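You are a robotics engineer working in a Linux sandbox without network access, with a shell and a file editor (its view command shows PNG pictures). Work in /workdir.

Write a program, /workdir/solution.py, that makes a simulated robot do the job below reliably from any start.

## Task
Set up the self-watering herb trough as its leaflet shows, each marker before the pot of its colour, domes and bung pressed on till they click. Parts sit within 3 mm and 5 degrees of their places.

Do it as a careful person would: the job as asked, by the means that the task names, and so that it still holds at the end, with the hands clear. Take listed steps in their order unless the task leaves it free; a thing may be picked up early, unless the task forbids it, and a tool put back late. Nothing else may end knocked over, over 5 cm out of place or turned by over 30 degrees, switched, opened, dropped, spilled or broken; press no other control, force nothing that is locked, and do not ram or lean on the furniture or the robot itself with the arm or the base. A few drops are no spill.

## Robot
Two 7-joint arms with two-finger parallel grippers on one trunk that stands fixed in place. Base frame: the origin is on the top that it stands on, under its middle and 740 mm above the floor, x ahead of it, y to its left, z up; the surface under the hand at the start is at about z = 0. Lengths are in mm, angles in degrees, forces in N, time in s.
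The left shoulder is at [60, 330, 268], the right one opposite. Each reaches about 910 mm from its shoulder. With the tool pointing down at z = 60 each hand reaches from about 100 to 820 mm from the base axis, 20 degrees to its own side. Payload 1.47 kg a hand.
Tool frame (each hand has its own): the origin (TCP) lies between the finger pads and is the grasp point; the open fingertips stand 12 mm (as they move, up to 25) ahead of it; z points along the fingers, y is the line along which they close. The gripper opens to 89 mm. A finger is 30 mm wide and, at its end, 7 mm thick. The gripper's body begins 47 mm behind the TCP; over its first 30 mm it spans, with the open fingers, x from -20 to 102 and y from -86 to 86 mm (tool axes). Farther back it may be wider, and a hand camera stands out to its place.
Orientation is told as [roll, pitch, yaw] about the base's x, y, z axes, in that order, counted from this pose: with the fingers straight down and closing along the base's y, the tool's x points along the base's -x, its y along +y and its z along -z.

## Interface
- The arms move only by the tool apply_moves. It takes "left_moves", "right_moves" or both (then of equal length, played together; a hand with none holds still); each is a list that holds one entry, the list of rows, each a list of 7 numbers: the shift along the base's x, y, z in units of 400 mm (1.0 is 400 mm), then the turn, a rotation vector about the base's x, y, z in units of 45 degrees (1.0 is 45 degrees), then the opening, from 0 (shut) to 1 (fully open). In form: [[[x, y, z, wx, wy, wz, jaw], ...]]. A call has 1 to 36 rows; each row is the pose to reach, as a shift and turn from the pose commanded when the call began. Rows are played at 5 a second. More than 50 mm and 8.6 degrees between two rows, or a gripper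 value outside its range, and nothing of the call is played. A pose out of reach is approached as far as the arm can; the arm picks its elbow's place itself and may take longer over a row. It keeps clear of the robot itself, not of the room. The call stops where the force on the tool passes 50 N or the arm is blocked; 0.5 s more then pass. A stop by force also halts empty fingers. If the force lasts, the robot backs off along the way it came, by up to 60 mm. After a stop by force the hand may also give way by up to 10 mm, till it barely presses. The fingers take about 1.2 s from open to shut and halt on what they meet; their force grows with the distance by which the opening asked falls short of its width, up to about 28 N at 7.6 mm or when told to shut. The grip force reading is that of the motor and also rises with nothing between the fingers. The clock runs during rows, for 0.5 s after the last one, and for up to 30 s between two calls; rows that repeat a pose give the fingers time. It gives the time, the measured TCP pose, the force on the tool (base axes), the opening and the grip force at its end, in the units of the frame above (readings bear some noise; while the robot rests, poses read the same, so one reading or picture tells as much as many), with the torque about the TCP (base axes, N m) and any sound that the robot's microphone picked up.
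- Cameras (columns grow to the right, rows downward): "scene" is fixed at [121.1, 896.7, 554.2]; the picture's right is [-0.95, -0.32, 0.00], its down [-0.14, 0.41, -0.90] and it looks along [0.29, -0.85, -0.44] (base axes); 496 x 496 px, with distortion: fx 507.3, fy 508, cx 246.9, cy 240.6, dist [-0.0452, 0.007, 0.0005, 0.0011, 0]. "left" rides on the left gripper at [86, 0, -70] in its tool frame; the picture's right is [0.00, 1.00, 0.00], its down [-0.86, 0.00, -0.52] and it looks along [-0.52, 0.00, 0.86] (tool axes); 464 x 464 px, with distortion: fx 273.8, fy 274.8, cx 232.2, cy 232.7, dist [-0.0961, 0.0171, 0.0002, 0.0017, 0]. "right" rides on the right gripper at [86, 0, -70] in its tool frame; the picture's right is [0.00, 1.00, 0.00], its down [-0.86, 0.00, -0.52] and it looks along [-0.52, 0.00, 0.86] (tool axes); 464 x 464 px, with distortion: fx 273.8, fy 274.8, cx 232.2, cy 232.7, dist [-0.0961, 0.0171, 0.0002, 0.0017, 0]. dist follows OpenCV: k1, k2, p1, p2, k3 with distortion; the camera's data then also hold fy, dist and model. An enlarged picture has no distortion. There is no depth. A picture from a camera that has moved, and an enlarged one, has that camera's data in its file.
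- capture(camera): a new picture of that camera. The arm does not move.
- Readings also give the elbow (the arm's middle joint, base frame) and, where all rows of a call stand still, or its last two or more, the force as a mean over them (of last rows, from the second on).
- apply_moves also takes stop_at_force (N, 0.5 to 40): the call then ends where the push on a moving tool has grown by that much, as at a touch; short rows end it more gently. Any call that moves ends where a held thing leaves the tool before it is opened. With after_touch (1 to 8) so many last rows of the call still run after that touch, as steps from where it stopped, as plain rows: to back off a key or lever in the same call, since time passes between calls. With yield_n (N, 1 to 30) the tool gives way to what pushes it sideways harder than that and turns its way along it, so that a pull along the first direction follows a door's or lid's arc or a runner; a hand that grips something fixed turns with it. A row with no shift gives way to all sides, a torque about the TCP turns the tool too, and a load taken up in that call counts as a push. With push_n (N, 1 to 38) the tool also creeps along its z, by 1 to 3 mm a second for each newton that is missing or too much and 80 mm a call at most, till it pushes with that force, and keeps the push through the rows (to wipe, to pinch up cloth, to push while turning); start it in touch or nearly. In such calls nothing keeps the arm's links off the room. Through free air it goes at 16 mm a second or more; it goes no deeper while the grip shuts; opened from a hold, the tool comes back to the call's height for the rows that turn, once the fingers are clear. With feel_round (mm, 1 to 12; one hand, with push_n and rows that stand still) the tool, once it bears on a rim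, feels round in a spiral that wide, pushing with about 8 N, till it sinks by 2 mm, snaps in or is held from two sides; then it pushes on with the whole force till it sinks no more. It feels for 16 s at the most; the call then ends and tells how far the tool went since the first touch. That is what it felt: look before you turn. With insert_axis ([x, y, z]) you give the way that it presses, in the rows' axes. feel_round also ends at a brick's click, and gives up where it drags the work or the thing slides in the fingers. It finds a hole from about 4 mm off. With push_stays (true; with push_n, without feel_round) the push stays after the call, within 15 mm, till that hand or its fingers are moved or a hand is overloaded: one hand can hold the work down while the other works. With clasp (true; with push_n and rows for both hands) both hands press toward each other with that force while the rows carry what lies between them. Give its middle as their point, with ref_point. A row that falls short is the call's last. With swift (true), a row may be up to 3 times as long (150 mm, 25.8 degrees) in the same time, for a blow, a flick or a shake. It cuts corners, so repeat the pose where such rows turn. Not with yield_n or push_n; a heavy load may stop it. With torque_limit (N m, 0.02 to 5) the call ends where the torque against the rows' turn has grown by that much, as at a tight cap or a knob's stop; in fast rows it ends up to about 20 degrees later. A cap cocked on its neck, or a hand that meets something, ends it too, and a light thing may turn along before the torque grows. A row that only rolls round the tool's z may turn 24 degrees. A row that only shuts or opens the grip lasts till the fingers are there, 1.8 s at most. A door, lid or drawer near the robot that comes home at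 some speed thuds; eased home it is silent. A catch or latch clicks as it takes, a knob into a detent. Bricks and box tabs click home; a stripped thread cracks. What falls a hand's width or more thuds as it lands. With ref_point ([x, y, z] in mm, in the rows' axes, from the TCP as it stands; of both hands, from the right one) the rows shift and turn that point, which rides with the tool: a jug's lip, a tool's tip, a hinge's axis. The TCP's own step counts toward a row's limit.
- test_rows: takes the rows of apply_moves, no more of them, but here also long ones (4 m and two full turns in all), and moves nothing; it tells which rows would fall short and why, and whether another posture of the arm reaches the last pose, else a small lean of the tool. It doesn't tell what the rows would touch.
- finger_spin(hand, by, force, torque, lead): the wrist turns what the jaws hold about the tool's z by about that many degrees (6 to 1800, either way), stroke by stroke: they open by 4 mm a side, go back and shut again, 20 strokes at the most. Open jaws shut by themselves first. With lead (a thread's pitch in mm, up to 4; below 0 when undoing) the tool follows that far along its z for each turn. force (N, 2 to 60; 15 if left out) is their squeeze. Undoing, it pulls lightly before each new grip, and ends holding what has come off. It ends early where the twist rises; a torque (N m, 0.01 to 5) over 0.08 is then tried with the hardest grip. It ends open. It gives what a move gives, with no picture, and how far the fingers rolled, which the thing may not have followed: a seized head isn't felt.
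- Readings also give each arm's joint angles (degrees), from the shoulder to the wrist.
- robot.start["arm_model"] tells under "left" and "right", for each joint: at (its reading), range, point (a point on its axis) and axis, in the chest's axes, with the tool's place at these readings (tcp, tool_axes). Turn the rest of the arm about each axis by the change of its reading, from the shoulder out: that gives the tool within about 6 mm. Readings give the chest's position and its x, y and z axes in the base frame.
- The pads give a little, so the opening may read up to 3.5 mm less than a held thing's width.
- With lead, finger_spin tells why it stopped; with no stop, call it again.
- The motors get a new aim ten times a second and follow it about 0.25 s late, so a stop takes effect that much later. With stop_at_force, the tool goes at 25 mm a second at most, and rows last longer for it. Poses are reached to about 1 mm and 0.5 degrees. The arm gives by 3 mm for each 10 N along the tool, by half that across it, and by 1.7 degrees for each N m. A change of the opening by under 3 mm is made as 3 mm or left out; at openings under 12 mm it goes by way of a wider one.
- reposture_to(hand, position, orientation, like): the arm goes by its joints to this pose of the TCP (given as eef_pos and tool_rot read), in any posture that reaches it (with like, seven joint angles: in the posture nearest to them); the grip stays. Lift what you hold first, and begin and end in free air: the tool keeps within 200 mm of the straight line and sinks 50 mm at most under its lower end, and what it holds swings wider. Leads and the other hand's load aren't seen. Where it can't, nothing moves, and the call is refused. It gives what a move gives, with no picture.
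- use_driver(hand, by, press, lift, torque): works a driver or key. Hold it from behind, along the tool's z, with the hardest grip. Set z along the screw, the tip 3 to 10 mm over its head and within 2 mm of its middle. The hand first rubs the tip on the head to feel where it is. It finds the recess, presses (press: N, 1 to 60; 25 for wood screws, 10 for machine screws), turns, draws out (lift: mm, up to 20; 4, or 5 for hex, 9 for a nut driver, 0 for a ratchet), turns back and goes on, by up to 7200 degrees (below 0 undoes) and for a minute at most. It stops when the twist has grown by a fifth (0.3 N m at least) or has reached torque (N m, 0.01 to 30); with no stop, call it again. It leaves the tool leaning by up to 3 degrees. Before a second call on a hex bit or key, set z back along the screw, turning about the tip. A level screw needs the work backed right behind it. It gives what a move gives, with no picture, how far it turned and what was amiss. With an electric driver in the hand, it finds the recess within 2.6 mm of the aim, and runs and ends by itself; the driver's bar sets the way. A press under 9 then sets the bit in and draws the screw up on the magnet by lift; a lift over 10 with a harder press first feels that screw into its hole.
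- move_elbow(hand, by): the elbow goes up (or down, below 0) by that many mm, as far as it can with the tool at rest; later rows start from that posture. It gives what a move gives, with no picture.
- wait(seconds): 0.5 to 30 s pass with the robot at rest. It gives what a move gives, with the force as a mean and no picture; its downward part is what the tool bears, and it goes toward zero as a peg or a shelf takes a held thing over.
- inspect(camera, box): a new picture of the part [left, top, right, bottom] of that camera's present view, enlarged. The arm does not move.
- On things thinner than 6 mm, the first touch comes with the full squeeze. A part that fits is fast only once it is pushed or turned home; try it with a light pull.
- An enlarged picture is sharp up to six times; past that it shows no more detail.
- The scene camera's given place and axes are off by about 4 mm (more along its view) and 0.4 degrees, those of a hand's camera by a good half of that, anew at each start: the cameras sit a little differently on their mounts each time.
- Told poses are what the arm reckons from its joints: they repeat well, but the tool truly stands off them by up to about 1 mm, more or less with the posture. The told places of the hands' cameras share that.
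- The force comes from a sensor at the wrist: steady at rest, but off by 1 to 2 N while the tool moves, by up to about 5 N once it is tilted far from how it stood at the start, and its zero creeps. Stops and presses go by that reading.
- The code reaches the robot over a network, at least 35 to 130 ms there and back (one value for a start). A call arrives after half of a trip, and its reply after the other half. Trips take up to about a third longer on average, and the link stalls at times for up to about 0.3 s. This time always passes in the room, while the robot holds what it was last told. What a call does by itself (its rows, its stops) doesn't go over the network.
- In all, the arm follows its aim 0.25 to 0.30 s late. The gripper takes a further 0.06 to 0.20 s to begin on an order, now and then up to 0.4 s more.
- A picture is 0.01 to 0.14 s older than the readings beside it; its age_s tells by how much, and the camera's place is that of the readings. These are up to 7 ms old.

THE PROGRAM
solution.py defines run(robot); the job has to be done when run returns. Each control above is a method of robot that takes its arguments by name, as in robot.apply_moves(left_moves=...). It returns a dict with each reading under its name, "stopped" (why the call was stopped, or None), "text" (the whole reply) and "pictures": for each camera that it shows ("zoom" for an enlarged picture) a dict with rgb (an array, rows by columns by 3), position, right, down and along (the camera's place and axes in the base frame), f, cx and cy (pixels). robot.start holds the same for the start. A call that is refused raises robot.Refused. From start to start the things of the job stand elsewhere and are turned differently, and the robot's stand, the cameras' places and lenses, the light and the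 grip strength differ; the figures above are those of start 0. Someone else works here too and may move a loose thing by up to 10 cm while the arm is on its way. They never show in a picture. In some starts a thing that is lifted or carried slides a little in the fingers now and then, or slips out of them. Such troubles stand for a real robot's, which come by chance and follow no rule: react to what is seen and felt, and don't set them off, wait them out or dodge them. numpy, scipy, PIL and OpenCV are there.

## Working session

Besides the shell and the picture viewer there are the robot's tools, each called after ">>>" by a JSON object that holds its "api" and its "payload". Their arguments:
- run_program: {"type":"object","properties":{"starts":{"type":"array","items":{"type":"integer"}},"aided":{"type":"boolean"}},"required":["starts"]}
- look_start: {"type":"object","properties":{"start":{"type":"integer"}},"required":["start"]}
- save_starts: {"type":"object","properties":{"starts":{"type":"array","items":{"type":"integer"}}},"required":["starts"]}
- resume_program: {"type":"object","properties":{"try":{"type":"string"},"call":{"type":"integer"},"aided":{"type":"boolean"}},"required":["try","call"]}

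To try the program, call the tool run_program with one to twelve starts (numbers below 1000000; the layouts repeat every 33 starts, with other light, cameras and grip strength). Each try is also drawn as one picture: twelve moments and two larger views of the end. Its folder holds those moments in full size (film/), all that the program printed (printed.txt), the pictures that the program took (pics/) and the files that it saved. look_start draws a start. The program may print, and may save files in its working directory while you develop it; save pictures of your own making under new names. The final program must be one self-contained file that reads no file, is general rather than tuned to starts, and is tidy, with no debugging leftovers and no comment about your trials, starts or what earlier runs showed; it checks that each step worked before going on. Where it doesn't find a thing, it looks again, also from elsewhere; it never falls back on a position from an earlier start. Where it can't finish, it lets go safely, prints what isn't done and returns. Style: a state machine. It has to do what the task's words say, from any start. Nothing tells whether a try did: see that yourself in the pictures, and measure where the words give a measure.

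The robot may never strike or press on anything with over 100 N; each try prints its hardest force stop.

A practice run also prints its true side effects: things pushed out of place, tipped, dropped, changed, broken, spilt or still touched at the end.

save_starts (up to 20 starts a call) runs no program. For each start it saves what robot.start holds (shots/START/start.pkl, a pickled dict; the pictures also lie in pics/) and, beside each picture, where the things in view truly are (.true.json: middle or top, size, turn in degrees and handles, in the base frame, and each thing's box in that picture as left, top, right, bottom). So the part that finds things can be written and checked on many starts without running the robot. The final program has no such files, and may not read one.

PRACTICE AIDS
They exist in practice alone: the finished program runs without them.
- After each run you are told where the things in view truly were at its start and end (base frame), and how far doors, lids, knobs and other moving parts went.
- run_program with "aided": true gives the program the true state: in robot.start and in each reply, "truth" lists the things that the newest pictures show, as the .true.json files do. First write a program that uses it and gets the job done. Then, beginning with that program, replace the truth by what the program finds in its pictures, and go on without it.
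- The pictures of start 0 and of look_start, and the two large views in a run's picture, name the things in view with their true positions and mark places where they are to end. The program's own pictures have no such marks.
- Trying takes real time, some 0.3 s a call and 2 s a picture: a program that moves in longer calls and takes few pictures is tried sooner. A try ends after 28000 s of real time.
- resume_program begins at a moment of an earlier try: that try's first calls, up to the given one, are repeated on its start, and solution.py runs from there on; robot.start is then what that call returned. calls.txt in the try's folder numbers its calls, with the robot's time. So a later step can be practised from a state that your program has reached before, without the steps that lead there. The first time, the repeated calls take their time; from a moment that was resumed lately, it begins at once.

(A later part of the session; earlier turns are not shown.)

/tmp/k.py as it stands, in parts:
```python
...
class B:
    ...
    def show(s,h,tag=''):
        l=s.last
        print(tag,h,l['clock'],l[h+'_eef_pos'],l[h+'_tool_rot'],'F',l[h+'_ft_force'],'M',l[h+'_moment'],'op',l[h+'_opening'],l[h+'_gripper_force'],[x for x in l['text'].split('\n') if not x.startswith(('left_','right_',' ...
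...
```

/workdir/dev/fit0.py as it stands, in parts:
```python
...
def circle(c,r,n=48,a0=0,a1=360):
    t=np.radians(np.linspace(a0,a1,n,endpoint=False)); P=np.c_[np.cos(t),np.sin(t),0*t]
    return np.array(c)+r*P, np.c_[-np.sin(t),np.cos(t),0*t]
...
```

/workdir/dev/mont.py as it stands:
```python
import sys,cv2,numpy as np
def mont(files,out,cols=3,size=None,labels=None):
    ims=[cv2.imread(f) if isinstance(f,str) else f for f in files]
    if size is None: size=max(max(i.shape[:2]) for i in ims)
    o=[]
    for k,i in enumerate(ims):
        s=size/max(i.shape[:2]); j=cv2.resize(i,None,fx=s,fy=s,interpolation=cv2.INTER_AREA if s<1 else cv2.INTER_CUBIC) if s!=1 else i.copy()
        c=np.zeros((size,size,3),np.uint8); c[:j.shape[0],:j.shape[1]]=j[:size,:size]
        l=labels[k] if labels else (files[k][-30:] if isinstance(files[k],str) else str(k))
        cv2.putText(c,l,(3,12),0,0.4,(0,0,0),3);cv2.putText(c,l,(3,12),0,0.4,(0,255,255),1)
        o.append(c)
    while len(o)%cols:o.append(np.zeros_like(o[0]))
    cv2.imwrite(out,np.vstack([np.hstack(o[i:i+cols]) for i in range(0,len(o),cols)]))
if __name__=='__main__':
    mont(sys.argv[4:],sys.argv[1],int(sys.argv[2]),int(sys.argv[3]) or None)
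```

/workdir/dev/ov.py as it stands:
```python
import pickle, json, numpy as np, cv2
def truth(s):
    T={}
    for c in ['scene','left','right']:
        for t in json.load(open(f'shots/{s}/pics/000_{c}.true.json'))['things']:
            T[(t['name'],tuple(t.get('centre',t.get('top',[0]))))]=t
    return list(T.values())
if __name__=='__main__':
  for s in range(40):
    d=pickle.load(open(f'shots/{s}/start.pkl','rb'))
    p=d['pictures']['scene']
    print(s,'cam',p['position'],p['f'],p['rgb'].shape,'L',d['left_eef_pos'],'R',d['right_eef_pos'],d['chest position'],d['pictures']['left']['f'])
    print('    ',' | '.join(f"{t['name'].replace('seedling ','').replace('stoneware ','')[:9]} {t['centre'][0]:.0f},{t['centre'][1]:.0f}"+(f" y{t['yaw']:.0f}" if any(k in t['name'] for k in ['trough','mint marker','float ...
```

>>> {"api": "run_program", "payload": {"starts": [0,3,10,17], "aided": true}}

```text
start 0: the program ran to its end; ended at 86 s after 66 calls; force stops 0; side effects: none; picture: runs/008_start0/film.png
truly, at the start (base frame, mm): stoneware trough middle [341.0, 26.0, 27.0], turned -91.0 degrees; trough deck middle [480.0, 25.0, 10.0], turned -90.0 degrees; wick stick middle [181.0, 304.0, 39.0], turned -82.0 degrees; basil seedling pot middle [440.0, 335.0, 38.0], turned 117.0 degrees; basil marker middle [202.0, -347.0, 29.0], turned -78.0 degrees; wick stick middle [188.0, 254.0, 39.0], turned -82.0 degrees; mint seedling pot middle [567.0, 421.0, 38.0], turned -94.0 degrees; mint marker middle [170.0, -190.0, 29.0], turned -78.0 degrees; wick stick middle [195.0, 205.0, 39.0], turned -82.0 degrees; thyme seedling pot middle [193.0, 14.0, 38.0], turned 31.0 degrees; thyme marker middle [186.0, -268.0, 29.0], turned -78.0 degrees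; level float middle [202.0, 155.0, 48.0], turned -82.0 degrees; seedling dome middle [339.0, -506.0, 32.0], turned -49.0 degrees; seedling dome middle [289.0, -384.0, 32.0], turned 27.0 degrees; seedling dome middle [568.0, -304.0, 32.0], turned -156.0 degrees; filler bung middle [425.0, -175.0, 11.0], turned -22.0 degrees
truly, at the end (base frame, mm): stoneware trough middle [341.0, 26.0, 27.0], turned -91.0 degrees; trough deck middle [480.0, 25.0, 10.0], turned -90.0 degrees; wick stick middle [181.0, 304.0, 39.0], turned -82.0 degrees; basil seedling pot middle [440.0, 335.0, 38.0], turned 117.0 degrees; basil marker middle [202.0, -347.0, 29.0], turned -78.0 degrees; wick stick middle [188.0, 254.0, 39.0], turned -82.0 degrees; mint seedling pot middle [567.0, 421.0, 38.0], turned -94.0 degrees; mint marker middle [170.0, -190.0, 29.0], turned -78.0 degrees; wick stick middle [195.0, 205.0, 39.0], turned -82.0 degrees; thyme seedling pot middle [193.0, 14.0, 38.0], turned 31.0 degrees; thyme marker middle [186.0, -268.0, 29.0], turned -78.0 degrees; level float middle [202.0, 155.0, 48.0], turned -82.0 degrees; seedling dome middle [339.0, -506.0, 32.0], turned -49.0 degrees; seedling dome middle [289.0, -384.0, 32.0], turned 27.0 degrees; seedling dome middle [568.0, -304.0, 32.0], turned -156.0 degrees; filler bung middle [425.0, -175.0, 11.0], turned -22.0 degrees

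start 3: the program ran to its end; ended at 91 s after 66 calls; force stops 0; side effects: none; picture: runs/008_start3/film.png
truly, at the start (base frame, mm): stoneware trough middle [338.0, 84.0, 27.0], turned -91.0 degrees; trough deck middle [480.0, 75.0, 10.0], turned -90.0 degrees; wick stick middle [267.0, 432.0, 39.0], turned -74.0 degrees; basil seedling pot middle [199.0, 536.0, 38.0], turned -96.0 degrees; basil marker middle [302.0, -314.0, 29.0], turned -76.0 degrees; wick stick middle [281.0, 384.0, 39.0], turned -74.0 degrees; mint seedling pot middle [485.0, 504.0, 38.0], turned 72.0 degrees; mint marker middle [263.0, -159.0, 29.0], turned -76.0 degrees; wick stick middle [294.0, 336.0, 39.0], turned -74.0 degrees; thyme marker middle [282.0, -237.0, 29.0], turned -76.0 degrees; level float middle [308.0, 288.0, 48.0], turned -74.0 degrees; seedling dome middle [422.0, -173.0, 32.0], turned -174.0 degrees; seedling dome middle [42.0, -161.0, 32.0], turned -53.0 degrees; seedling dome middle [433.0, -419.0, 32.0], turned 13.0 degrees; filler bung middle [252.0, -405.0, 11.0], turned -124.0 degrees; wick block middle [287.0, 360.0, 11.0], turned -74.0 degrees
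truly, at the end (base frame, mm): stoneware trough middle [338.0, 84.0, 27.0], turned -91.0 degrees; trough deck middle [480.0, 75.0, 10.0], turned -90.0 degrees; wick stick middle [267.0, 432.0, 39.0], turned -74.0 degrees; basil seedling pot middle [199.0, 536.0, 38.0], turned -96.0 degrees; basil marker middle [302.0, -314.0, 29.0], turned -76.0 degrees; wick stick middle [281.0, 384.0, 39.0], turned -74.0 degrees; mint seedling pot middle [485.0, 504.0, 38.0], turned 72.0 degrees; mint marker middle [263.0, -159.0, 29.0], turned -76.0 degrees; wick stick middle [294.0, 336.0, 39.0], turned -74.0 degrees; thyme seedling pot middle [161.0, 167.0, 38.0], turned -44.0 degrees; thyme marker middle [282.0, -237.0, 29.0], turned -76.0 degrees; level float middle [308.0, 288.0, 48.0], turned -74.0 degrees; seedling dome middle [422.0, -173.0, 32.0], turned -174.0 degrees; seedling dome middle [42.0, -161.0, 32.0], turned -53.0 degrees; seedling dome middle [433.0, -419.0, 32.0], turned 13.0 degrees; filler bung middle [252.0, -405.0, 11.0], turned -124.0 degrees

start 10: the program ran to its end; ended at 92 s after 66 calls; force stops 0; side effects: none; picture: runs/008_start10/film.png
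truly, at the start (base frame, mm): stoneware trough middle [333.0, -116.0, 27.0], turned -85.0 degrees; trough deck middle [480.0, -125.0, 10.0], turned -90.0 degrees; wick stick middle [134.0, 240.0, 39.0], turned -61.0 degrees; basil seedling pot middle [216.0, 393.0, 38.0], turned 11.0 degrees; basil marker middle [237.0, -507.0, 29.0], turned -79.0 degrees; wick stick middle [158.0, 196.0, 39.0], turned -61.0 degrees; mint seedling pot middle [336.0, 349.0, 38.0], turned 37.0 degrees; mint marker middle [206.0, -350.0, 29.0], turned -79.0 degrees; wick stick middle [182.0, 152.0, 39.0], turned -61.0 degrees; thyme seedling pot middle [371.0, 188.0, 38.0], turned -18.0 degrees; thyme marker middle [222.0, -429.0, 29.0], turned -79.0 degrees; level float middle [206.0, 108.0, 48.0], turned -61.0 degrees; seedling dome middle [188.0, -178.0, 32.0], turned 75.0 degrees; seedling dome middle [419.0, -499.0, 32.0], turned -67.0 degrees; seedling dome middle [458.0, -625.0, 32.0], turned -53.0 degrees; filler bung middle [356.0, -377.0, 11.0], turned 2.0 degrees
truly, at the end (base frame, mm): stoneware trough middle [333.0, -116.0, 27.0], turned -85.0 degrees; trough deck middle [480.0, -125.0, 10.0], turned -90.0 degrees; wick stick middle [134.0, 240.0, 39.0], turned -61.0 degrees; basil seedling pot middle [216.0, 393.0, 38.0], turned 11.0 degrees; basil marker middle [237.0, -507.0, 29.0], turned -79.0 degrees; wick stick middle [158.0, 196.0, 39.0], turned -61.0 degrees; mint seedling pot middle [336.0, 349.0, 38.0], turned 37.0 degrees; mint marker middle [206.0, -350.0, 29.0], turned -79.0 degrees; wick stick middle [182.0, 152.0, 39.0], turned -61.0 degrees; thyme seedling pot middle [371.0, 188.0, 38.0], turned -18.0 degrees; thyme marker middle [222.0, -429.0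, 29.0], turned -79.0 degrees; level float middle [206.0, 108.0, 48.0], turned -61.0 degrees; seedling dome middle [188.0, -178.0, 32.0], turned 75.0 degrees; seedling dome middle [419.0, -499.0, 32.0], turned -67.0 degrees; seedling dome middle [458.0, -625.0, 32.0], turned -53.0 degrees; filler bung middle [356.0, -377.0, 11.0], turned 2.0 degrees

start 17: the program ran to its end; ended at 83 s after 66 calls; force stops 0; side effects: none; picture: runs/008_start17/film.png
truly, at the start (base frame, mm): stoneware trough middle [327.0, 52.0, 27.0], turned -94.0 degrees; trough deck middle [480.0, 25.0, 10.0], turned -90.0 degrees; wick stick middle [298.0, 431.0, 39.0], turned -92.0 degrees; basil seedling pot middle [69.0, 97.0, 38.0], turned 139.0 degrees; basil marker middle [248.0, -371.0, 29.0], turned -94.0 degrees; wick stick middle [297.0, 381.0, 39.0], turned -92.0 degrees; mint seedling pot middle [440.0, 322.0, 38.0], turned -26.0 degrees; mint marker middle [259.0, -212.0, 29.0], turned -94.0 degrees; wick stick middle [296.0, 331.0, 39.0], turned -92.0 degrees; thyme seedling pot middle [301.0, 554.0, 38.0], turned -32.0 degrees; thyme marker middle [253.0, -291.0, 29.0], turned -94.0 degrees; level float middle [294.0, 281.0, 48.0], turned -92.0 degrees; seedling dome middle [374.0, -366.0, 32.0], turned -15.0 degrees; seedling dome middle [344.0, -165.0, 32.0], turned -107.0 degrees; seedling dome middle [91.0, -218.0, 32.0], turned -143.0 degrees; filler bung middle [211.0, -45.0, 11.0], turned -36.0 degrees
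truly, at the end (base frame, mm): stoneware trough middle [327.0, 52.0, 27.0], turned -94.0 degrees; trough deck middle [480.0, 25.0, 10.0], turned -90.0 degrees; wick stick middle [298.0, 431.0, 39.0], turned -92.0 degrees; basil seedling pot middle [69.0, 97.0, 38.0], turned 139.0 degrees; basil marker middle [248.0, -371.0, 29.0], turned -94.0 degrees; wick stick middle [297.0, 381.0, 39.0], turned -92.0 degrees; mint seedling pot middle [440.0, 322.0, 38.0], turned -26.0 degrees; mint marker middle [259.0, -212.0, 29.0], turned -94.0 degrees; wick stick middle [296.0, 331.0, 39.0], turned -92.0 degrees; thyme seedling pot middle [301.0, 554.0, 38.0], turned -32.0 degrees; thyme marker middle [253.0, -291.0, 29.0], turned -94.0 degrees; level float middle [294.0, 281.0, 48.0], turned -92.0 degrees; seedling dome middle [374.0, -366.0, 32.0], turned -15.0 degrees; seedling dome middle [344.0, -165.0, 32.0], turned -107.0 degrees; seedling dome middle [91.0, -218.0, 32.0], turned -143.0 degrees; filler bung middle [211.0, -45.0, 11.0], turned -36.0 degrees
```

```bash
cd /workdir
python3 - <<'E'
import pickle,sys,glob
sys.path.insert(0,'dev')
from mont import mont
L=pickle.load(open('runs/008_start3/log.pkl','rb'))
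idx=[i for i,l in enumerate(L) if l['tag']=='survey']+[3,4,11]
mont([L[i]['pic']['rgb'][:,:,::-1].copy() for i in idx],'/tmp/m.png',3,464,[L[i]['tag'] for i in idx])
import numpy as np
from scipy.spatial.transform import Rotation as Rot
np.set_printoptions(precision=2,suppress=True,linewidth=200)
for h in ('left','right'):
  o=[]
  for l in L:
    if l['hand']!=h: continue
    d=l['read'];p=l['pic']; a=np.radians(31.12); N=np.array([[0,1,0],[-np.cos(a),0,-np.sin(a)],[-np.sin(a),0,np.cos(a)]]).T
    R=np.array([p['right'],p['down'],p['along']]).T@N.T
    Rt=Rot.from_euler('xyz',d[h+'_tool_rot'],degrees=True).as_matrix()@np.diag([-1.,1,-1])
    print(h,l['tag'],d[h+'_eef_pos'],p['position']-R@[85.6,0,-69.8]-d[h+'_eef_pos'],Rot.from_matrix(R@Rt.T).as_rotvec(degrees=True),d[h+'_opening'])
E
```

```text
left start [461.5, 407.2, 298.6] [-0.43 -0.99 -0.09] [-0.02  0.06 -0.05] 88.9
left open [490.0, 330.1, 400.3] [-0.26 -1.3  -0.07] [ 0.01  0.09 -0.07] 88.9
left finger [490.0, 330.1, 400.3] [-0.26 -1.3  -0.07] [ 0.01  0.09 -0.07] 88.9
left finger [490.0, 330.1, 400.3] [-0.26 -1.3  -0.07] [ 0.01  0.09 -0.07] 88.9
left survey [490.0, 330.1, 400.1] [-0.26 -1.19  0.05] [ 0.01 -0.   -0.08] 0.0
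left survey [363.9, 634.8, 400.0] [-0.12 -1.01 -0.35] [-0.05  0.08 -0.01] 0.0
left survey [389.6, 53.8, 400.0] [-0.33 -1.02 -0.07] [0.01 0.01 0.  ] 0.0
left cal [377.8, 84.1, 259.7] [ 0.01 -1.06  0.1 ] [-0.01  0.05 -0.03] 88.9
left cal [377.6, 83.9, 260.0] [ 0.11 -1.1   0.07] [-0.05  0.01  0.01] 88.9
left cal [378.0, 84.1, 260.1] [ 0.11 -1.22  0.06] [ 0.03  0.03 -0.03] 88.9
left cal [377.7, 83.8, 259.4] [-0.33 -0.71  0.54] [-0.03  0.06 -0.05] 88.9
left cal [377.8, 84.1, 259.4] [-0.49 -0.82  0.2 ] [-0.06  0.08 -0.06] 88.9
right start [387.1, -58.9, 283.2] [-1.57 -0.06 -0.27] [-0.01  0.08 -0.04] 88.9
right open [489.8, -330.1, 400.1] [-1.43  0.1  -0.24] [-0.05  0.01 -0.06] 88.9
right finger [489.8, -330.1, 400.1] [-1.43  0.1  -0.24] [-0.05  0.01 -0.06] 88.9
right finger [489.8, -330.1, 400.1] [-1.43  0.1  -0.24] [-0.05  0.01 -0.06] 88.9
right survey [489.8, -330.1, 400.0] [-1.44  0.11 -0.24] [ 0.05  0.01 -0.07] 0.0
right survey [363.8, -634.2, 400.2] [-1.58 -0.1  -0.25] [-0.04  0.04 -0.09] 0.0
right survey [389.7, -53.3, 400.5] [-1.47 -0.14 -0.09] [-0.05  0.01 -0.08] 0.0
right cal [378.4, 83.4, 259.8] [-1.68 -0.09 -0.16] [-0.06  0.08 -0.07] 88.9
right cal [377.8, 84.4, 259.8] [-1.53 -0.12 -0.22] [-0.02  0.09 -0.01] 88.9
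right cal [378.4, 83.7, 260.0] [-1.58  0.11 -0.  ] [-0.06  0.09 -0.07] 88.9
right cal [378.3, 83.8, 259.9] [-1.9   0.08 -0.  ] [-0.    0.09  0.01] 88.9
right cal [378.1, 84.1, 259.8] [-1.97  0.05 -0.22] [-0.04  0.02 -0.06] 88.9
```

View /tmp/m.png

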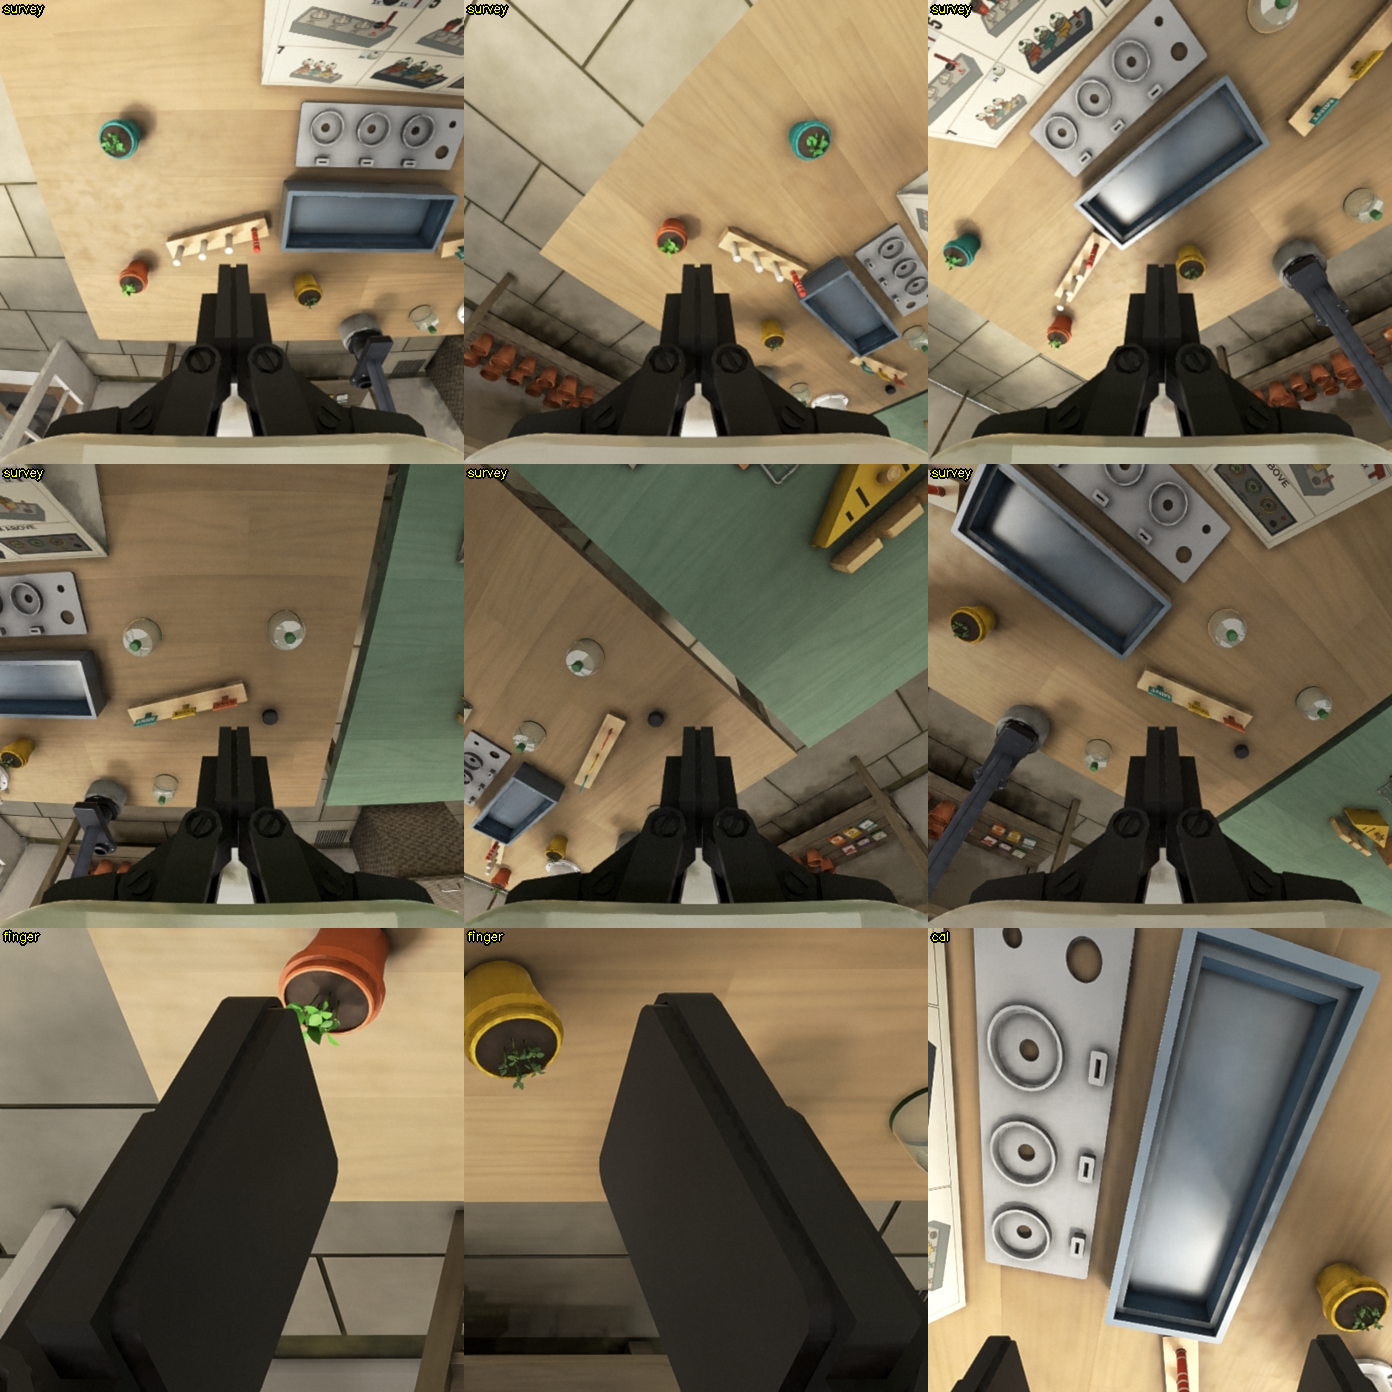

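```bash
cd /workdir; mkdir -p src; cat > src/10_geom.py <<'E'
import itertools
from dataclasses import dataclass, field

import cv2
import numpy as np
from scipy.spatial.transform import Rotation

# ---------------------------------------------------------------- poses (4 x 4; mm, degrees)

UP = np.array([0.0, 0.0, 1.0])


def pose(xyz=(0, 0, 0), rot=None):
    T = np.eye(4)
    T[:3, 3] = xyz
    if rot is not None:
        T[:3, :3] = rot
    return T


def rotvec(v):
    return Rotation.from_rotvec(np.asarray(v, float), degrees=True).as_matrix()


def turn_between(a, b):
    """Rotation vector, in base axes, that turns pose a into pose b."""
    return Rotation.from_matrix(b[:3, :3] @ a[:3, :3].T).as_rotvec(degrees=True)


def standing(x, y, z=0.0, yaw=0.0):
    return pose((x, y, z), rotvec((0, 0, yaw)))


def moved(T, shift=(0, 0, 0), turn=(0, 0, 0)):
    """T shifted along the base axes and turned about its own origin."""
    return pose(T[:3, 3] + shift, rotvec(turn) @ T[:3, :3])


def raised(T, dz):
    return moved(T, (0, 0, dz))


def inv(T):
    return pose(-T[:3, :3].T @ T[:3, 3], T[:3, :3].T)


def apply(T, points):
    return np.asarray(points, float) @ T[:3, :3].T + T[:3, 3]


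def norm(v):
    return np.linalg.norm(v, axis=-1)


def unit(v):
    return v / (norm(v)[..., None] + 1e-12)


def wrap(angle, period=360.0):
    return (angle + period / 2) % period - period / 2


def heading(v):
    return np.degrees(np.arctan2(v[1], v[0]))


def yaw_of(T):
    return heading(T[:3, 0])


def tilt_of(T):
    return np.degrees(np.arccos(np.clip(T[2, 2], -1, 1)))


def gap(a, b):
    """Level distance between two poses."""
    return norm(a[:2, 3] - b[:2, 3])


E
cat > src/20_shapes.py <<'E'
# ---------------------------------------------------------------- shapes
# An outline is an array of rows [point, tangent] in the shape's own frame.

def line(a, b, step=2.0):
    a, b = np.array(a, float), np.array(b, float)
    n = max(2, int(norm(b - a) / step))
    points = a + (np.arange(n)[:, None] + 0.5) / n * (b - a)
    return np.c_[points, np.tile(unit(b - a), (n, 1))]


def ring(x, y, z, radius, step=2.0):
    t = np.linspace(0, 2 * np.pi, max(16, int(2 * np.pi * radius / step)), endpoint=False)
    c, s, o = np.cos(t), np.sin(t), np.zeros_like(t)
    return np.c_[x + radius * c, y + radius * s, z + o, -s, c, o]


def frame(x, y, z, length, width, corner=0.0, step=2.0):
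    a, b = length / 2, width / 2
    sides = []
    for s in (-1, 1):
        sides.append(line((x - a + corner, y + s * b, z), (x + a - corner, y + s * b, z), step))
        sides.append(line((x + s * a, y - b + corner, z), (x + s * a, y + b - corner, z), step))
    return np.vstack(sides)


def behind_boxes(points, eye, boxes):
    """Which points are hidden from the eye by boxes given as (low corner, high corner)."""
    ray = eye - points
    ray = np.where(np.abs(ray) < 1e-9, 1e-9, ray)
    hidden = np.zeros(len(points), bool)
    for low, high in boxes:
        a, b = (np.array(low) - points) / ray, (np.array(high) - points) / ray
        enter, leave = np.minimum(a, b).max(1), np.maximum(a, b).min(1)
        hidden |= (enter < leave) & (leave > 0) & (enter < 1)
    return hidden


class Blocky:
    """A shape with fixed edges; its boxes hide the edges behind them."""

    def __init__(self, edges, boxes=()):
        self.edges = np.vstack(edges)
        self.boxes = [(np.array(low) + 0.3, np.array(high) - 0.3) for low, high in boxes]

    def outline(self, eye):
        return self.edges[~self.hides(self.edges[:, :3], eye)]

    def hides(self, points, eye):
        return behind_boxes(points, eye, self.boxes)


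class Round:
    """A solid turned about z. Its profile lists (radius, height) from the foot upward."""

    def __init__(self, profile, rings=(), flanks=None, step=1.5):
        self.r, self.z = np.array(profile, float).T
        self.z = self.z + 1e-4 * np.arange(len(self.z))
        self.rings = np.vstack([ring(0, 0, z, r, step) for r, z in list(profile) + list(rings)])
        self.flanks = flanks or [p for p in zip(profile, profile[1:]) if p[1][1] - p[0][1] > 4]
        self.step = step

    def outline(self, eye):
        parts = [self.rings]
        for (r0, z0), (r1, z1) in self.flanks:
            at_eye = r0 + (r1 - r0) * (eye[2] - z0) / (z1 - z0)
            if abs(at_eye) < 0.95 * norm(eye[:2]):
                for side in (-1, 1):
                    t = np.arctan2(eye[1], eye[0]) + side * np.arccos(at_eye / norm(eye[:2]))
                    c, s = np.cos(t), np.sin(t)
                    parts.append(line((r0 * c, r0 * s, z0), (r1 * c, r1 * s, z1), self.step))
        edges = np.vstack(parts)
        return edges[~self.hides(edges[:, :3], eye)]

    def hides(self, points, eye):
        way = np.geomspace(0.7, 90, 24)[:, None, None] * unit(eye - points) + points
        radius = np.interp(way[..., 2], self.z, self.r, left=-1, right=-1)
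        return (norm(way[..., :2]) < radius - 0.15).any(0)


E
cat > src/30_vision.py <<'E'
# ---------------------------------------------------------------- pictures and shape fitting

class View:
    """A picture and the pose of its camera (x right, y down, z along the view)."""

    def __init__(self, picture, camera, screens=()):
        self.rgb = picture["rgb"]
        self.camera, self.eye = camera, camera[:3, 3]
        self.focal = np.array([picture["f"], picture.get("fy", picture["f"])])
        self.centre = np.array([picture["cx"], picture["cy"]]) - PIXEL_SHIFT
        self.dist = np.array(picture.get("dist", np.zeros(5)), float)
        self.screens = list(screens)
        self.size = np.array(self.rgb.shape[1::-1])
        self.tone = np.log(self.rgb.astype(np.float32) + 25)
        self.cache = {}

    def project(self, points):
        local = (points - self.eye) @ self.camera[:3, :3]
        depth = np.maximum(local[..., 2], 1e-3)
        u, v = np.clip(local[..., 0] / depth, -3, 3), np.clip(local[..., 1] / depth, -3, 3)
        if self.dist.any():
            k1, k2, p1, p2, k3 = self.dist
            r2 = u * u + v * v
            g = 1 + r2 * (k1 + r2 * (k2 + r2 * k3))
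            u, v = (u * g + 2 * p1 * u * v + p2 * (r2 + 2 * u * u),
                    v * g + p1 * (r2 + 2 * v * v) + 2 * p2 * u * v)
        return np.stack([u, v], -1) * self.focal + self.centre

    def on_level(self, pixels, z):
        """The points at height z that these pixels show."""
        flat = (np.array(pixels, float).reshape(-1, 1, 2) - self.centre) / self.focal
        flat = cv2.undistortPoints(flat, np.eye(3), self.dist)[:, 0]
        rays = np.c_[flat, np.ones(len(flat))] @ self.camera[:3, :3].T
        return self.eye + rays * ((z - self.eye[2]) / np.minimum(rays[:, 2], -1e-3))[:, None]

    def scale(self, points):
        """Pixels to a millimetre."""
        return self.focal[0] / np.maximum((points - self.eye) @ self.camera[:3, 2], 1.0)

    def shows(self, points, margin=3):
        uv = self.project(points)
        seen = ((uv > margin) & (uv < self.size - 1 - margin)).all(-1)
        for shape, T in self.screens:
            back = inv(T)
            seen &= ~shape.hides(apply(back, points), apply(back, self.eye))
        return seen

    def smooth(self, blur):
        return cv2.GaussianBlur(self.tone, (0, 0), blur)

    def edge_field(self, blur):
        """Per pixel the edge's doubled direction, of length 1 where the edge is strong."""
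        if blur not in self.cache:
            tone = self.smooth(blur)
            gx, gy = (cv2.Sobel(tone, cv2.CV_32F, *d) * (blur / 8) for d in ((1, 0), (0, 1)))
            xx, xy, yy = (gx * gx).sum(2), (gx * gy).sum(2), (gy * gy).sum(2)
            self.cache[blur] = np.dstack([xx - yy, 2 * xy]) / (xx + yy + 0.035 ** 2)[..., None]
        return self.cache[blur]

    def trace(self, shape, T):
        """The shape's visible edge points (base frame), their pixels and their normals."""
        edges = shape.outline(apply(inv(T), self.eye))
        points, tangents = apply(T, edges[:, :3]), edges[:, 3:] @ T[:3, :3].T
        seen = self.shows(points)
        points, tangents = points[seen], tangents[seen]
        uv = self.project(points)
        along = unit(self.project(points + 0.1 * tangents) - uv)
        return points, uv, np.c_[-along[:, 1], along[:, 0]]


def sample(image, uv):
    """Image values at an (n, m, 2) array of pixels."""
    return cv2.remap(image, uv.astype(np.float32), None, cv2.INTER_LINEAR,
                     borderMode=cv2.BORDER_REPLICATE)


def agreement(view, shape, T, shifts, slack):
    """For each shift of the shape the mean agreement of its outline with the picture's edges."""
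    points, uv, normals = view.trace(shape, T)
    if len(points) < 12:
        return np.zeros(len(shifts)), 0
    keep = np.linspace(0, len(points) - 1, min(len(points), 240)).astype(int)
    points, (nx, ny) = points[keep], normals[keep].T
    blur = float(np.clip(np.round(slack * np.median(view.scale(points)) * 2) / 2, 0.7, 6))
    found = sample(view.edge_field(blur), view.project(points + shifts[:, None]))
    return (found[..., 0] * (nx * nx - ny * ny) + found[..., 1] * (2 * nx * ny)).mean(1), len(uv)


def search(views, shape, starts, reach, step, axes=((1, 0, 0), (0, 1, 0))):
    """The best pose among the starts and their shifts on a grid, and its score."""
    ticks = np.arange(-np.ceil(reach / step), np.ceil(reach / step) + 1) * step
    shifts = np.array(list(itertools.product(ticks, repeat=len(axes)))) @ np.array(axes, float)
    best, best_score = starts[0], -1.0
    for T in starts:
        scores, counts = zip(*(agreement(v, shape, T, shifts, 0.45 * step) for v in views))
        total = np.array(counts) @ np.array(scores) / max(sum(counts), 1)
        if total.max() > best_score:
            best, best_score = moved(T, shifts[total.argmax()]), total.max()
    return best, best_score


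def nearest_edges(view, image, uv, normals, reach):
    """Along each normal the offset (pixels) of the strongest edge near by, and whether one is."""
    t = np.arange(-np.ceil(reach) - 1.5, np.ceil(reach) + 1.6, 0.5)
    strip = sample(image, uv[:, None] + t[:, None] * normals[:, None])
    slope, t = norm(strip[:, 2:] - strip[:, :-2]), t[1:-1]
    peak = (slope[:, 1:-1] >= slope[:, :-2]) & (slope[:, 1:-1] > slope[:, 2:])
    worth = peak * np.sqrt(slope[:, 1:-1]) * np.exp(-0.7 * (t[1:-1] / reach) ** 2)
    rows, k = np.arange(len(uv)), worth.argmax(1) + 1
    a, b, c = slope[rows, k - 1], slope[rows, k], slope[rows, k + 1]
    offset = t[k] + 0.25 * np.clip((a - c) / np.minimum(a - 2 * b + c, -1e-9), -2, 2)
    return offset, peak[rows, k - 1] & (b > 0.025)


def refine(views, shape, start, loose, reaches=(2.0, 1.2, 0.8, 0.6, 0.5), prior=None, axes=None):
    """Fits the shape's pose to the pictures' edges.

    loose tells how far the pose may lie from the prior: three shifts and three turns about the
    shape's origin, along the given axes. Returns the pose and the share of the outline found.
    """
    prior = start if prior is None else prior
    axes = np.eye(3) if axes is None else axes
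    stiffness = np.diag(1 / np.maximum(np.array(loose, float), 1e-3) ** 2)
    images = [view.smooth(0.8) for view in views]
    T, share = start, 0.0
    for reach in reaches:
        rows, misses, spans, total = [], [], [], 0
        for view, image in zip(views, images):
            points, uv, normals = view.trace(shape, T)
            if len(points) < 6:
                continue
            scale = np.median(view.scale(points))
            span = max(reach * scale, 1.2)
            offset, found = nearest_edges(view, image, uv, normals, span)
            pull = np.stack([((view.project(points + 0.1 * a) - uv) * normals).sum(1) * 10
                             for a in axes.T], 1)
            lever = np.cross((points - T[:3, 3]) @ axes, pull) * np.pi / 180
            rows.append(np.c_[pull, lever][found] / scale)
            misses.append(offset[found] / scale)
            spans.append(np.full(found.sum(), span / scale))
            total += len(points)
        if sum(map(len, misses)) < 8:
            return T, 0.0
        J, miss, span = np.vstack(rows), np.concatenate(misses), np.concatenate(spans)
        away = np.r_[(T[:3, 3] - prior[:3, 3]) @ axes, turn_between(prior, T) @ axes]
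        step = np.zeros(6)
        for _ in range(5):
            weight = 1 / (1 + ((miss - J @ step) / (0.3 * span)) ** 2)
            weight *= min(1.0, 60 / len(miss)) / (0.2 * span) ** 2
            step = np.linalg.solve((J.T * weight) @ J + stiffness,
                                   (J.T * weight) @ miss - stiffness @ away)
        T = moved(T, axes @ step[:3], axes @ step[3:])
        share = (np.abs(miss - J @ step) < 0.6 * span).sum() / total
    return T, share


E
cat > dev/dv.py <<'E'
"""dev helpers on top of the sources"""
import sys,pickle,glob,json
sys.path.insert(0,'/workdir/dev')
PIXEL_SHIFT=0.0
for f in sorted(glob.glob('/workdir/src/[0-9]*.py')): exec(compile(open(f).read(),f,'exec'))
from mont import mont
from scipy.optimize import least_squares
np.set_printoptions(precision=2,suppress=True,linewidth=200)
_a=np.radians(31.12); NOM=pose((85.6,0,-69.8),np.array([[0,1,0],[-np.cos(_a),0,-np.sin(_a)],[-np.sin(_a),0,np.cos(_a)]]).T)
def told(p):
    u,s,vt=np.linalg.svd(np.array([p['right'],p['down'],p['along']]).T); return pose(p['position'],u@vt)
def draw(v,items,s=2,crop=None):
    im=cv2.resize(np.ascontiguousarray(v.rgb[:,:,::-1]),None,fx=s,fy=s,interpolation=cv2.INTER_CUBIC)
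    for sh,T in items:
        for u in v.trace(sh,T)[1]: cv2.circle(im,tuple(int(x) for x in ((u+.5)*s-.5)*8),7,(255,0,255),-1,cv2.LINE_AA,3)
    return im
def fitdims(make,par,obs,reaches=(1.5,1,.7,.5,.4),free=None,loose=(9,9,9,5,5,5),pdof=range(6)):
    """obs: list of [views,T]; jointly fits dims and the poses"""
    free=free or list(par); par=dict(par); pdof=list(pdof)
    for reach in reaches:
        sh=make(par); A=[];B=[]
        for oi,(views,T) in enumerate(obs):
            for v in views:
                eye=apply(inv(T),v.eye); e0=sh.outline(eye)
                pts,uv,n=v.trace(sh,T)
                if len(pts)<10: continue
                loc=apply(inv(T),pts); sc=np.median(v.scale(pts))
                off,ok=nearest_edges(v,v.smooth(.8),uv,n,max(1.2,reach*sc))
                pull=np.stack([((v.project(pts+.1*a)-uv)*n).sum(1)*10 for a in np.eye(3)],1)
                J=np.zeros((len(pts),len(free)+6*len(obs)))
                from scipy.spatial import cKDTree
                for k,name in enumerate(free):
                    p2=dict(par);p2[name]+=.002; e2=make(p2).outline(eye)[:,:3]
                    d,i=cKDTree(e2).query(loc); D=(e2[i]-loc)/.002; D[d>.01]=0
                    J[:,k]=((D@T[:3,:3].T)*pull).sum(1)
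                J[:,len(free)+6*oi:len(free)+6*oi+6]=np.c_[pull,np.cross(pts-T[:3,3],pull)*np.pi/180]*np.isin(np.arange(6),pdof)
                A.append(J[ok]/sc);B.append(off[ok]/sc)
        A=np.vstack(A);B=np.concatenate(B);x=np.zeros(A.shape[1])
        for _ in range(8):
            w=1/(1+((B-A@x)/(.25*reach))**2); x=np.linalg.solve((A.T*w)@A+.05*np.eye(len(x)),(A.T*w)@B)
        for k,name in enumerate(free): par[name]+=x[k]
        for oi,o in enumerate(obs): d=x[len(free)+6*oi:][:6]; o[1]=moved(o[1],d[:3],d[3:])
    print({k:round(float(v),2) for k,v in par.items()},'med',np.median(np.abs(B-A@x)).round(3))
    return par
E
cat > dev/d1.py <<'E'
from dv import *
from ov import truth
def deck(p):
    o=[frame(0,0,p['dz'],290,104,5,4),ring(p['bx'],p['by'],p['dz'],p['br']),ring(p['fx'],p['fy'],p['dz'],p['fr'])]
    for k in range(3):
        x=p['cx']+(k-1)*p['pitch']
        o+=[ring(x,p['cy'],p['dz'],p['wr']),ring(x,p['cy'],p['cz'],p['cro'],4),ring(x,p['cy'],p['cz'],p['cri'],4),frame(x,p['sy'],20,p['sl'],p['sw'],2.1),frame(x,p['sy'],20,p['il'],p['iw'],.6)]
    return Blocky(o)
def trough(p): return Blocky([frame(0,0,53,308,122,5,5),frame(0,0,53,p['il'],p['iw'],3,5),frame(0,0,p['lz'],p['ll'],p['lw'],3,5)])
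dp=dict(dz=8.5,bx=116,by=-21,br=12.35,fx=118,fy=27,fr=6.35,cx=-24,pitch=78,cy=13.5,cz=17.5,wr=7.35,cro=27.3,cri=25,sy=-39.8,sl=22,sw=12.2,il=12.8,iw=3.8)
tp=dict(il=292,iw=106,lz=40,ll=278,lw=92)
od=[];ot=[];meta=[]
for s in (0,3,10,17):
    L=pickle.load(open(f'runs/008_start{s}/log.pkl','rb')); tr={t['name']:t for t in truth(s)}
    for l in L:
        if l['tag']!='cal': continue
        v=View(l['pic'],told(l['pic']))
        for name,sh,o in (('trough deck',deck(dp),od),('stoneware trough',trough(tp),ot)):
            T=standing(*tr[name]['centre'][:2],0,tr[name]['yaw'])
            if len(v.trace(sh,T)[0])<.6*len(sh.edges): continue
            T,sc=search([v],sh,[raised(T,z) for z in (-3,0,3)],6,1.5); T,q=refine([v],sh,T,(5,5,5,.5,.5,1))
            if q>.6:
                o.append([[v],T])
                if o is ot: meta.append((s,l['hand'],told(l['pic'])))
print(len(od),len(ot))
dp=fitdims(deck,dp,od,(1,.7,.5,.4)); tp=fitdims(trough,tp,ot,(1,.7,.5,.4))
print(np.array([T[2,3] for v,T in od]).mean(),np.array([T[2,3] for v,T in ot]).mean())
M={}
for key in sorted(set(m[:2] for m in meta)):
    I=[i for i,m in enumerate(meta) if m[:2]==key]
    def res(x):
        C=pose(x[:3],rotvec(x[3:6])); W=standing(x[6],x[7],0,x[8]); r=[]
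        for i in I:
            T=meta[i][2]@C@inv(meta[i][2])@ot[i][1]; r+=[*(T[:3,3]-W[:3,3]),*(turn_between(W,T)*3)]
        return np.r_[r,x[3:6]*.5]
    T=ot[I[0]][1]; r=least_squares(res,[0]*6+[T[0,3],T[1,3],yaw_of(T)]); M[key]=pose(r.x[:3],rotvec(r.x[3:6]))
    print(key,len(I),r.x,np.sqrt(np.mean(r.fun**2)).round(2))
pickle.dump(M,open('dev/mounts.pkl','wb'))
E
cd /workdir; time python3 dev/d1.py
```

```text
40 40
{'dz': 7.83, 'bx': 115.87, 'by': -20.85, 'br': 12.15, 'fx': 117.81, 'fy': 27.05, 'fr': 6.1, 'cx': -23.97, 'pitch': 77.88, 'cy': 14.08, 'cz': 17.92, 'wr': 7.09, 'cro': 27.05, 'cri': 24.56, 'sy': -39.8, 'sl': 22.19, 'sw': 12.29, 'il': 12.05, 'iw': 3.02} med 0.106
{'il': 291.3, 'iw': 105.41, 'lz': 39.8, 'll': 277.54, 'lw': 91.52} med 0.095
1.613113437511744 1.3008305792829389
(0, 'left') 5 [ -0.08   0.04   0.23  -0.06  -0.18  -0.1  340.55  26.04 -90.95] 0.26
(0, 'right') 5 [  1.12  -1.52   7.11  -0.05  -0.15  -0.14 341.1   25.68 -90.47] 0.83
(3, 'left') 5 [ -0.52  -1.36  -0.41  -0.06   0.17   0.02 339.28  83.02 -90.84] 0.29
(3, 'right') 5 [ -0.75  -0.12   1.2    0.02   0.09   0.04 336.64  83.7  -90.89] 0.17
(10, 'left') 5 [   1.56    1.52    4.55   -0.25    0.02    0.02  332.2  -115.22  -85.15] 0.25
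(10, 'right') 5 [  -0.24   -1.17   -0.68   -0.08    0.08    0.03  333.74 -113.    -85.51] 0.68
(17, 'left') 5 [ -1.84  -0.48   1.57  -0.13  -0.31  -0.18 328.54  51.51 -93.9 ] 0.27
(17, 'right') 5 [  0.02   1.37  -1.23  -0.12   0.05   0.08 328.52  51.19 -93.24] 0.21
real	0m14.770s
user	0m17.025s
sys	0m1.127s
```

```bash
cd /workdir; python3 - <<'E'
s=open('src/30_vision.py').read()
s=s.replace("""        self.tone = np.log(self.rgb.astype(np.float32) + 25)
""","""        self.level = self.rgb.astype(np.float32) / (np.median(self.rgb) + 25)
        self.soft = cv2.GaussianBlur(self.level, (0, 0), 0.8)
""")
s=s.replace("""    def smooth(self, blur):
        return cv2.GaussianBlur(self.tone, (0, 0), blur)

""","")
s=s.replace("tone = self.smooth(blur)","tone = cv2.GaussianBlur(np.log(self.level + 0.17), (0, 0), blur)")
s=s.replace("def nearest_edges(view, image, uv","def nearest_edges(view, uv").replace("sample(image, uv[:, None] + t","sample(view.soft, uv[:, None] + t")
s=s.replace("    images = [view.smooth(0.8) for view in views]\n","").replace("for view, image in zip(views, images):","for view in views:").replace("nearest_edges(view, image, uv","nearest_edges(view, uv").replace("(b > 0.025)","(b > 0.018)")
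open('src/30_vision.py','w').write(s)
s=open('dev/dv.py').read().replace("nearest_edges(v,v.smooth(.8),uv","nearest_edges(v,uv"); open('dev/dv.py','w').write(s)
s=open('dev/d1.py').read()
s=s.replace("for z in (-3,0,3)],6,1.5)","for z in (-6,-4,-2,0,2,4,6)],8,1.)").replace("T,q=refine([v],sh,T,(5,5,5,.5,.5,1))","T,q=refine([v],sh,T,(5,5,5,.5,.5,1),(1.5,1.5,1,1,.7,.7,.5))")
s=s.replace("if o is ot: meta.append((s,l['hand'],told(l['pic'])))","meta.append((s,l['hand'],told(l['pic']),o[-1],o is ot))")
s=s[:s.index('M={}')]+'''M={}
for key in sorted(set(m[:2] for m in meta)):
    I=[m for m in meta if m[:2]==key]
    def res(x):
        C=pose(x[:3],rotvec(x[3:6])); r=[]
        for m in I:
            y=x[6:9] if m[4] else x[9:12]; W=standing(y[0],y[1],0,y[2])
            T=m[2]@C@inv(m[2])@m[3][1]; r+=[*(T[:3,3]-W[:3,3]),*(turn_between(W,T)*3)]
        return np.r_[r,x[3:6]*.5]
    x0=[0]*6
    for k in (True,False): T=[m for m in I if m[4]==k][0][3][1]; x0+=[T[0,3],T[1,3],yaw_of(T)]
    r=least_squares(res,x0,loss='soft_l1',f_scale=.3); M[key]=pose(r.x[:3],rotvec(r.x[3:6]))
    print(key,len(I),r.x,np.sqrt(np.mean(r.fun**2)).round(2))
pickle.dump(M,open('dev/mounts.pkl','wb'))
'''
open('dev/d1.py','w').write(s)
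E
time python3 dev/d1.py
```

```text
Traceback (most recent call last):
  File "/workdir/dev/d1.py", line 21, in <module>
    T,sc=search([v],sh,[raised(T,z) for z in (-6,-4,-2,0,2,4,6)],8,1.); T,q=refine([v],sh,T,(5,5,5,.5,.5,1),(1.5,1.5,1,1,.7,.7,.5))
         ~~~~~~^^^^^^^^^^^^^^^^^^^^^^^^^^^^^^^^^^^^^^^^^^^^^^^^^^^^^^^
  File "/workdir/src/30_vision.py", line 93, in search
    scores, counts = zip(*(agreement(v, shape, T, shifts, 0.45 * step) for v in views))
                     ~~~^^^^^^^^^^^^^^^^^^^^^^^^^^^^^^^^^^^^^^^^^^^^^^^^^^^^^^^^^^^^^^^
  File "/workdir/src/30_vision.py", line 93, in <genexpr>
    scores, counts = zip(*(agreement(v, shape, T, shifts, 0.45 * step) for v in views))
                           ~~~~~~~~~^^^^^^^^^^^^^^^^^^^^^^^^^^^^^^^^^^
  File "/workdir/src/30_vision.py", line 83, in agreement
    found = sample(view.edge_field(blur), view.project(points + shifts[:, None]))
                   ~~~~~~~~~~~~~~~^^^^^^
  File "/workdir/src/30_vision.py", line 53, in edge_field
    gx, gy = (cv2.Sobel(tone, cv2.CV_32F, *d) * (blur / 8) for d in ((1, 0), (0, 1)))
    ^^^^^^
  File "/workdir/src/30_vision.py", line 53, in <genexpr>
    gx, gy = (cv2.Sobel(tone, cv2.CV_32F, *d) * (blur / 8) for d in ((1, 0), (0, 1)))
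              ~~~~~~~~~^^^^^^^^^^^^^^^^^^^^^^
cv2.error: OpenCV(4.12.0) /io/opencv/modules/imgproc/src/filter.simd.hpp:3096: error: (-213:The function/feature is not implemented) Unsupported combination of buffer format (=22), and destination format (=21) in function 'getLinearColumnFilter'


real	0m0.637s
user	0m0.616s
sys	0m0.095s
```

```bash
cd /workdir; sed -i 's|self.level = self.rgb.astype(np.float32) / (np.median(self.rgb) + 25)|self.level = (self.rgb / (np.median(self.rgb) + 25)).astype(np.float32)|' src/30_vision.py; time python3 dev/d1.py
```

```text
40 40
{'dz': 7.88, 'bx': 115.95, 'by': -20.92, 'br': 12.27, 'fx': 117.93, 'fy': 27.04, 'fr': 6.23, 'cx': -23.98, 'pitch': 77.95, 'cy': 14.06, 'cz': 17.96, 'wr': 7.23, 'cro': 27.04, 'cri': 24.66, 'sy': -39.89, 'sl': 22.11, 'sw': 12.17, 'il': 12.48, 'iw': 3.46} med 0.087
{'il': 291.67, 'iw': 105.68, 'lz': 39.82, 'll': 277.78, 'lw': 91.64} med 0.081
1.367836970704366 1.1731364118776422
(0, 'left') 10 [ -0.37  -0.06  -0.04  -0.09  -0.12  -0.13 340.55  26.01 -90.88 479.78  24.36 -90.11] 0.21
(0, 'right') 10 [  0.43  -0.6    7.3   -0.09  -0.09  -0.06 340.66  26.85 -90.51 479.91  26.05 -89.73] 0.18
(3, 'left') 10 [ -0.81  -1.74  -0.38  -0.1    0.22   0.04 339.25  83.04 -90.82 481.15  73.91 -89.91] 0.42
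(3, 'right') 10 [ -0.69  -0.26   0.99  -0.02   0.07   0.05 336.64  83.72 -90.91 478.46  74.32 -90.  ] 0.16
(10, 'left') 10 [   1.29    1.4     4.42   -0.27    0.06    0.05  332.2  -115.2   -85.15  479.46 -123.84  -89.81] 0.28
(10, 'right') 10 [   0.14   -0.36    0.28    0.03    0.07    0.07  333.85 -113.7   -85.57  480.97 -123.43  -90.23] 0.37
(17, 'left') 10 [ -1.78  -0.7    1.52  -0.17  -0.34  -0.11 328.51  51.6  -93.96 480.95  23.72 -90.36] 0.26
(17, 'right') 10 [  0.11   1.39  -1.39  -0.12   0.03   0.09 328.53  51.21 -93.27 481.3   25.06 -89.69] 0.21
real	0m15.270s
user	0m17.920s
sys	0m0.974s
```

```bash
cd /workdir; cat > dev/d2.py <<'E'
from dv import *
M=pickle.load(open('dev/mounts.pkl','rb'))
def fingers(p,h=44.4):
    o=[]
    for s in (-1,1):
        o+=[line((-12,s*h,p['zp0']),(11,s*h,p['zp1']),.7),line((p['xf0'],s*h,8),(p['xf1'],s*h,-14),.7),
            line((p['xt'],s*(h+2.8),p['zt']),(p['xt'],s*(h+6),p['zt']),.3),
            line((15,s*(h+p['yo0']),8),(15,s*(h+p['yo1']),-2),.7),line((10,s*(h+p['yb0']),-3),(10,s*(h+p['yb1']),-16),.7)]
    return Blocky(o)
p=dict(zp0=11,zp1=11,xf0=-14.5,xf1=-14.5,xt=14,zt=12,yo0=7,yo1=7,yb0=12,yb1=12)
obs=[];keys=[]
for s in (0,3,10,17):
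    L=pickle.load(open(f'runs/008_start{s}/log.pkl','rb'))
    for h in ('left','right'):
        obs.append([[View(l['pic'],NOM@M[s,h]) for l in L if l['tag']=='finger' and l['hand']==h],np.eye(4)]); keys.append((s,h))
p=fitdims(fingers,p,obs,(2,2,1.5,1,.7,.5),[k for k in p if k!='xt'],pdof=[])
mont([draw(v,[(fingers(p),np.eye(4))]) for o in (obs[1],obs[2]) for v in o[0]],'/tmp/m.png',2,600)
for (vs,T),k in zip(obs,keys):
    T,q=refine(vs,fingers(p),np.eye(4),(3,3,3,.001,.001,.001),(1,.7,.5,.3)); print(k,T[:3,3],q)
p=fitdims(fingers,p,obs,(.5,.4,.3),[k for k in p if k!='xt'],pdof=range(6))
for (vs,T),k in zip(obs,keys): print(k,T[:3,3],turn_between(np.eye(4),T))
E
python3 dev/d2.py
```

```text
{'zp0': 11.24, 'zp1': 11.46, 'xf0': -14.35, 'xf1': -14.67, 'xt': 14.0, 'zt': 12.61, 'yo0': 7.81, 'yo1': 7.85, 'yb0': 12.44, 'yb1': 12.6} med 0.212
(0, 'left') [-0.08  0.29  0.03] 1.0
(0, 'right') [-0.15  0.25 -0.82] 0.9791666666666666
(3, 'left') [0.06 0.22 0.67] 0.9857142857142858
(3, 'right') [-0.09  0.25 -0.03] 0.9952380952380953
(10, 'left') [-0.06  0.03  0.17] 0.9186602870813397
(10, 'right') [ 0.26 -0.12 -0.28] 0.8571428571428571
(17, 'left') [-0.07 -0.14  0.11] 0.7857142857142857
(17, 'right') [-0.07  0.29  0.17] 0.8761904761904762
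{'zp0': 11.35, 'zp1': 11.46, 'xf0': -14.64, 'xf1': -14.64, 'xt': 14.0, 'zt': 12.41, 'yo0': 7.62, 'yo1': 7.65, 'yb0': 12.27, 'yb1': 12.37} med 0.016
(0, 'left') [ 0.16  0.34 -0.02] [0.13 0.09 0.08]
(0, 'right') [ 0.08 -0.06 -0.25] [ 0.12  0.26 -0.52]
(3, 'left') [0.29 0.17 0.57] [ 0.05 -0.13 -0.15]
(3, 'right') [ 0.15  0.18 -0.09] [-0.13  0.08 -0.12]
(10, 'left') [0.16 0.08 0.11] [0.12 0.32 0.05]
(10, 'right') [ 0.5  -0.06 -0.38] [-0.11 -0.01  0.2 ]
(17, 'left') [ 0.21  0.04 -0.1 ] [0.05 0.19 0.45]
(17, 'right') [0.19 0.16 0.06] [-0.06  0.12 -0.34]
```

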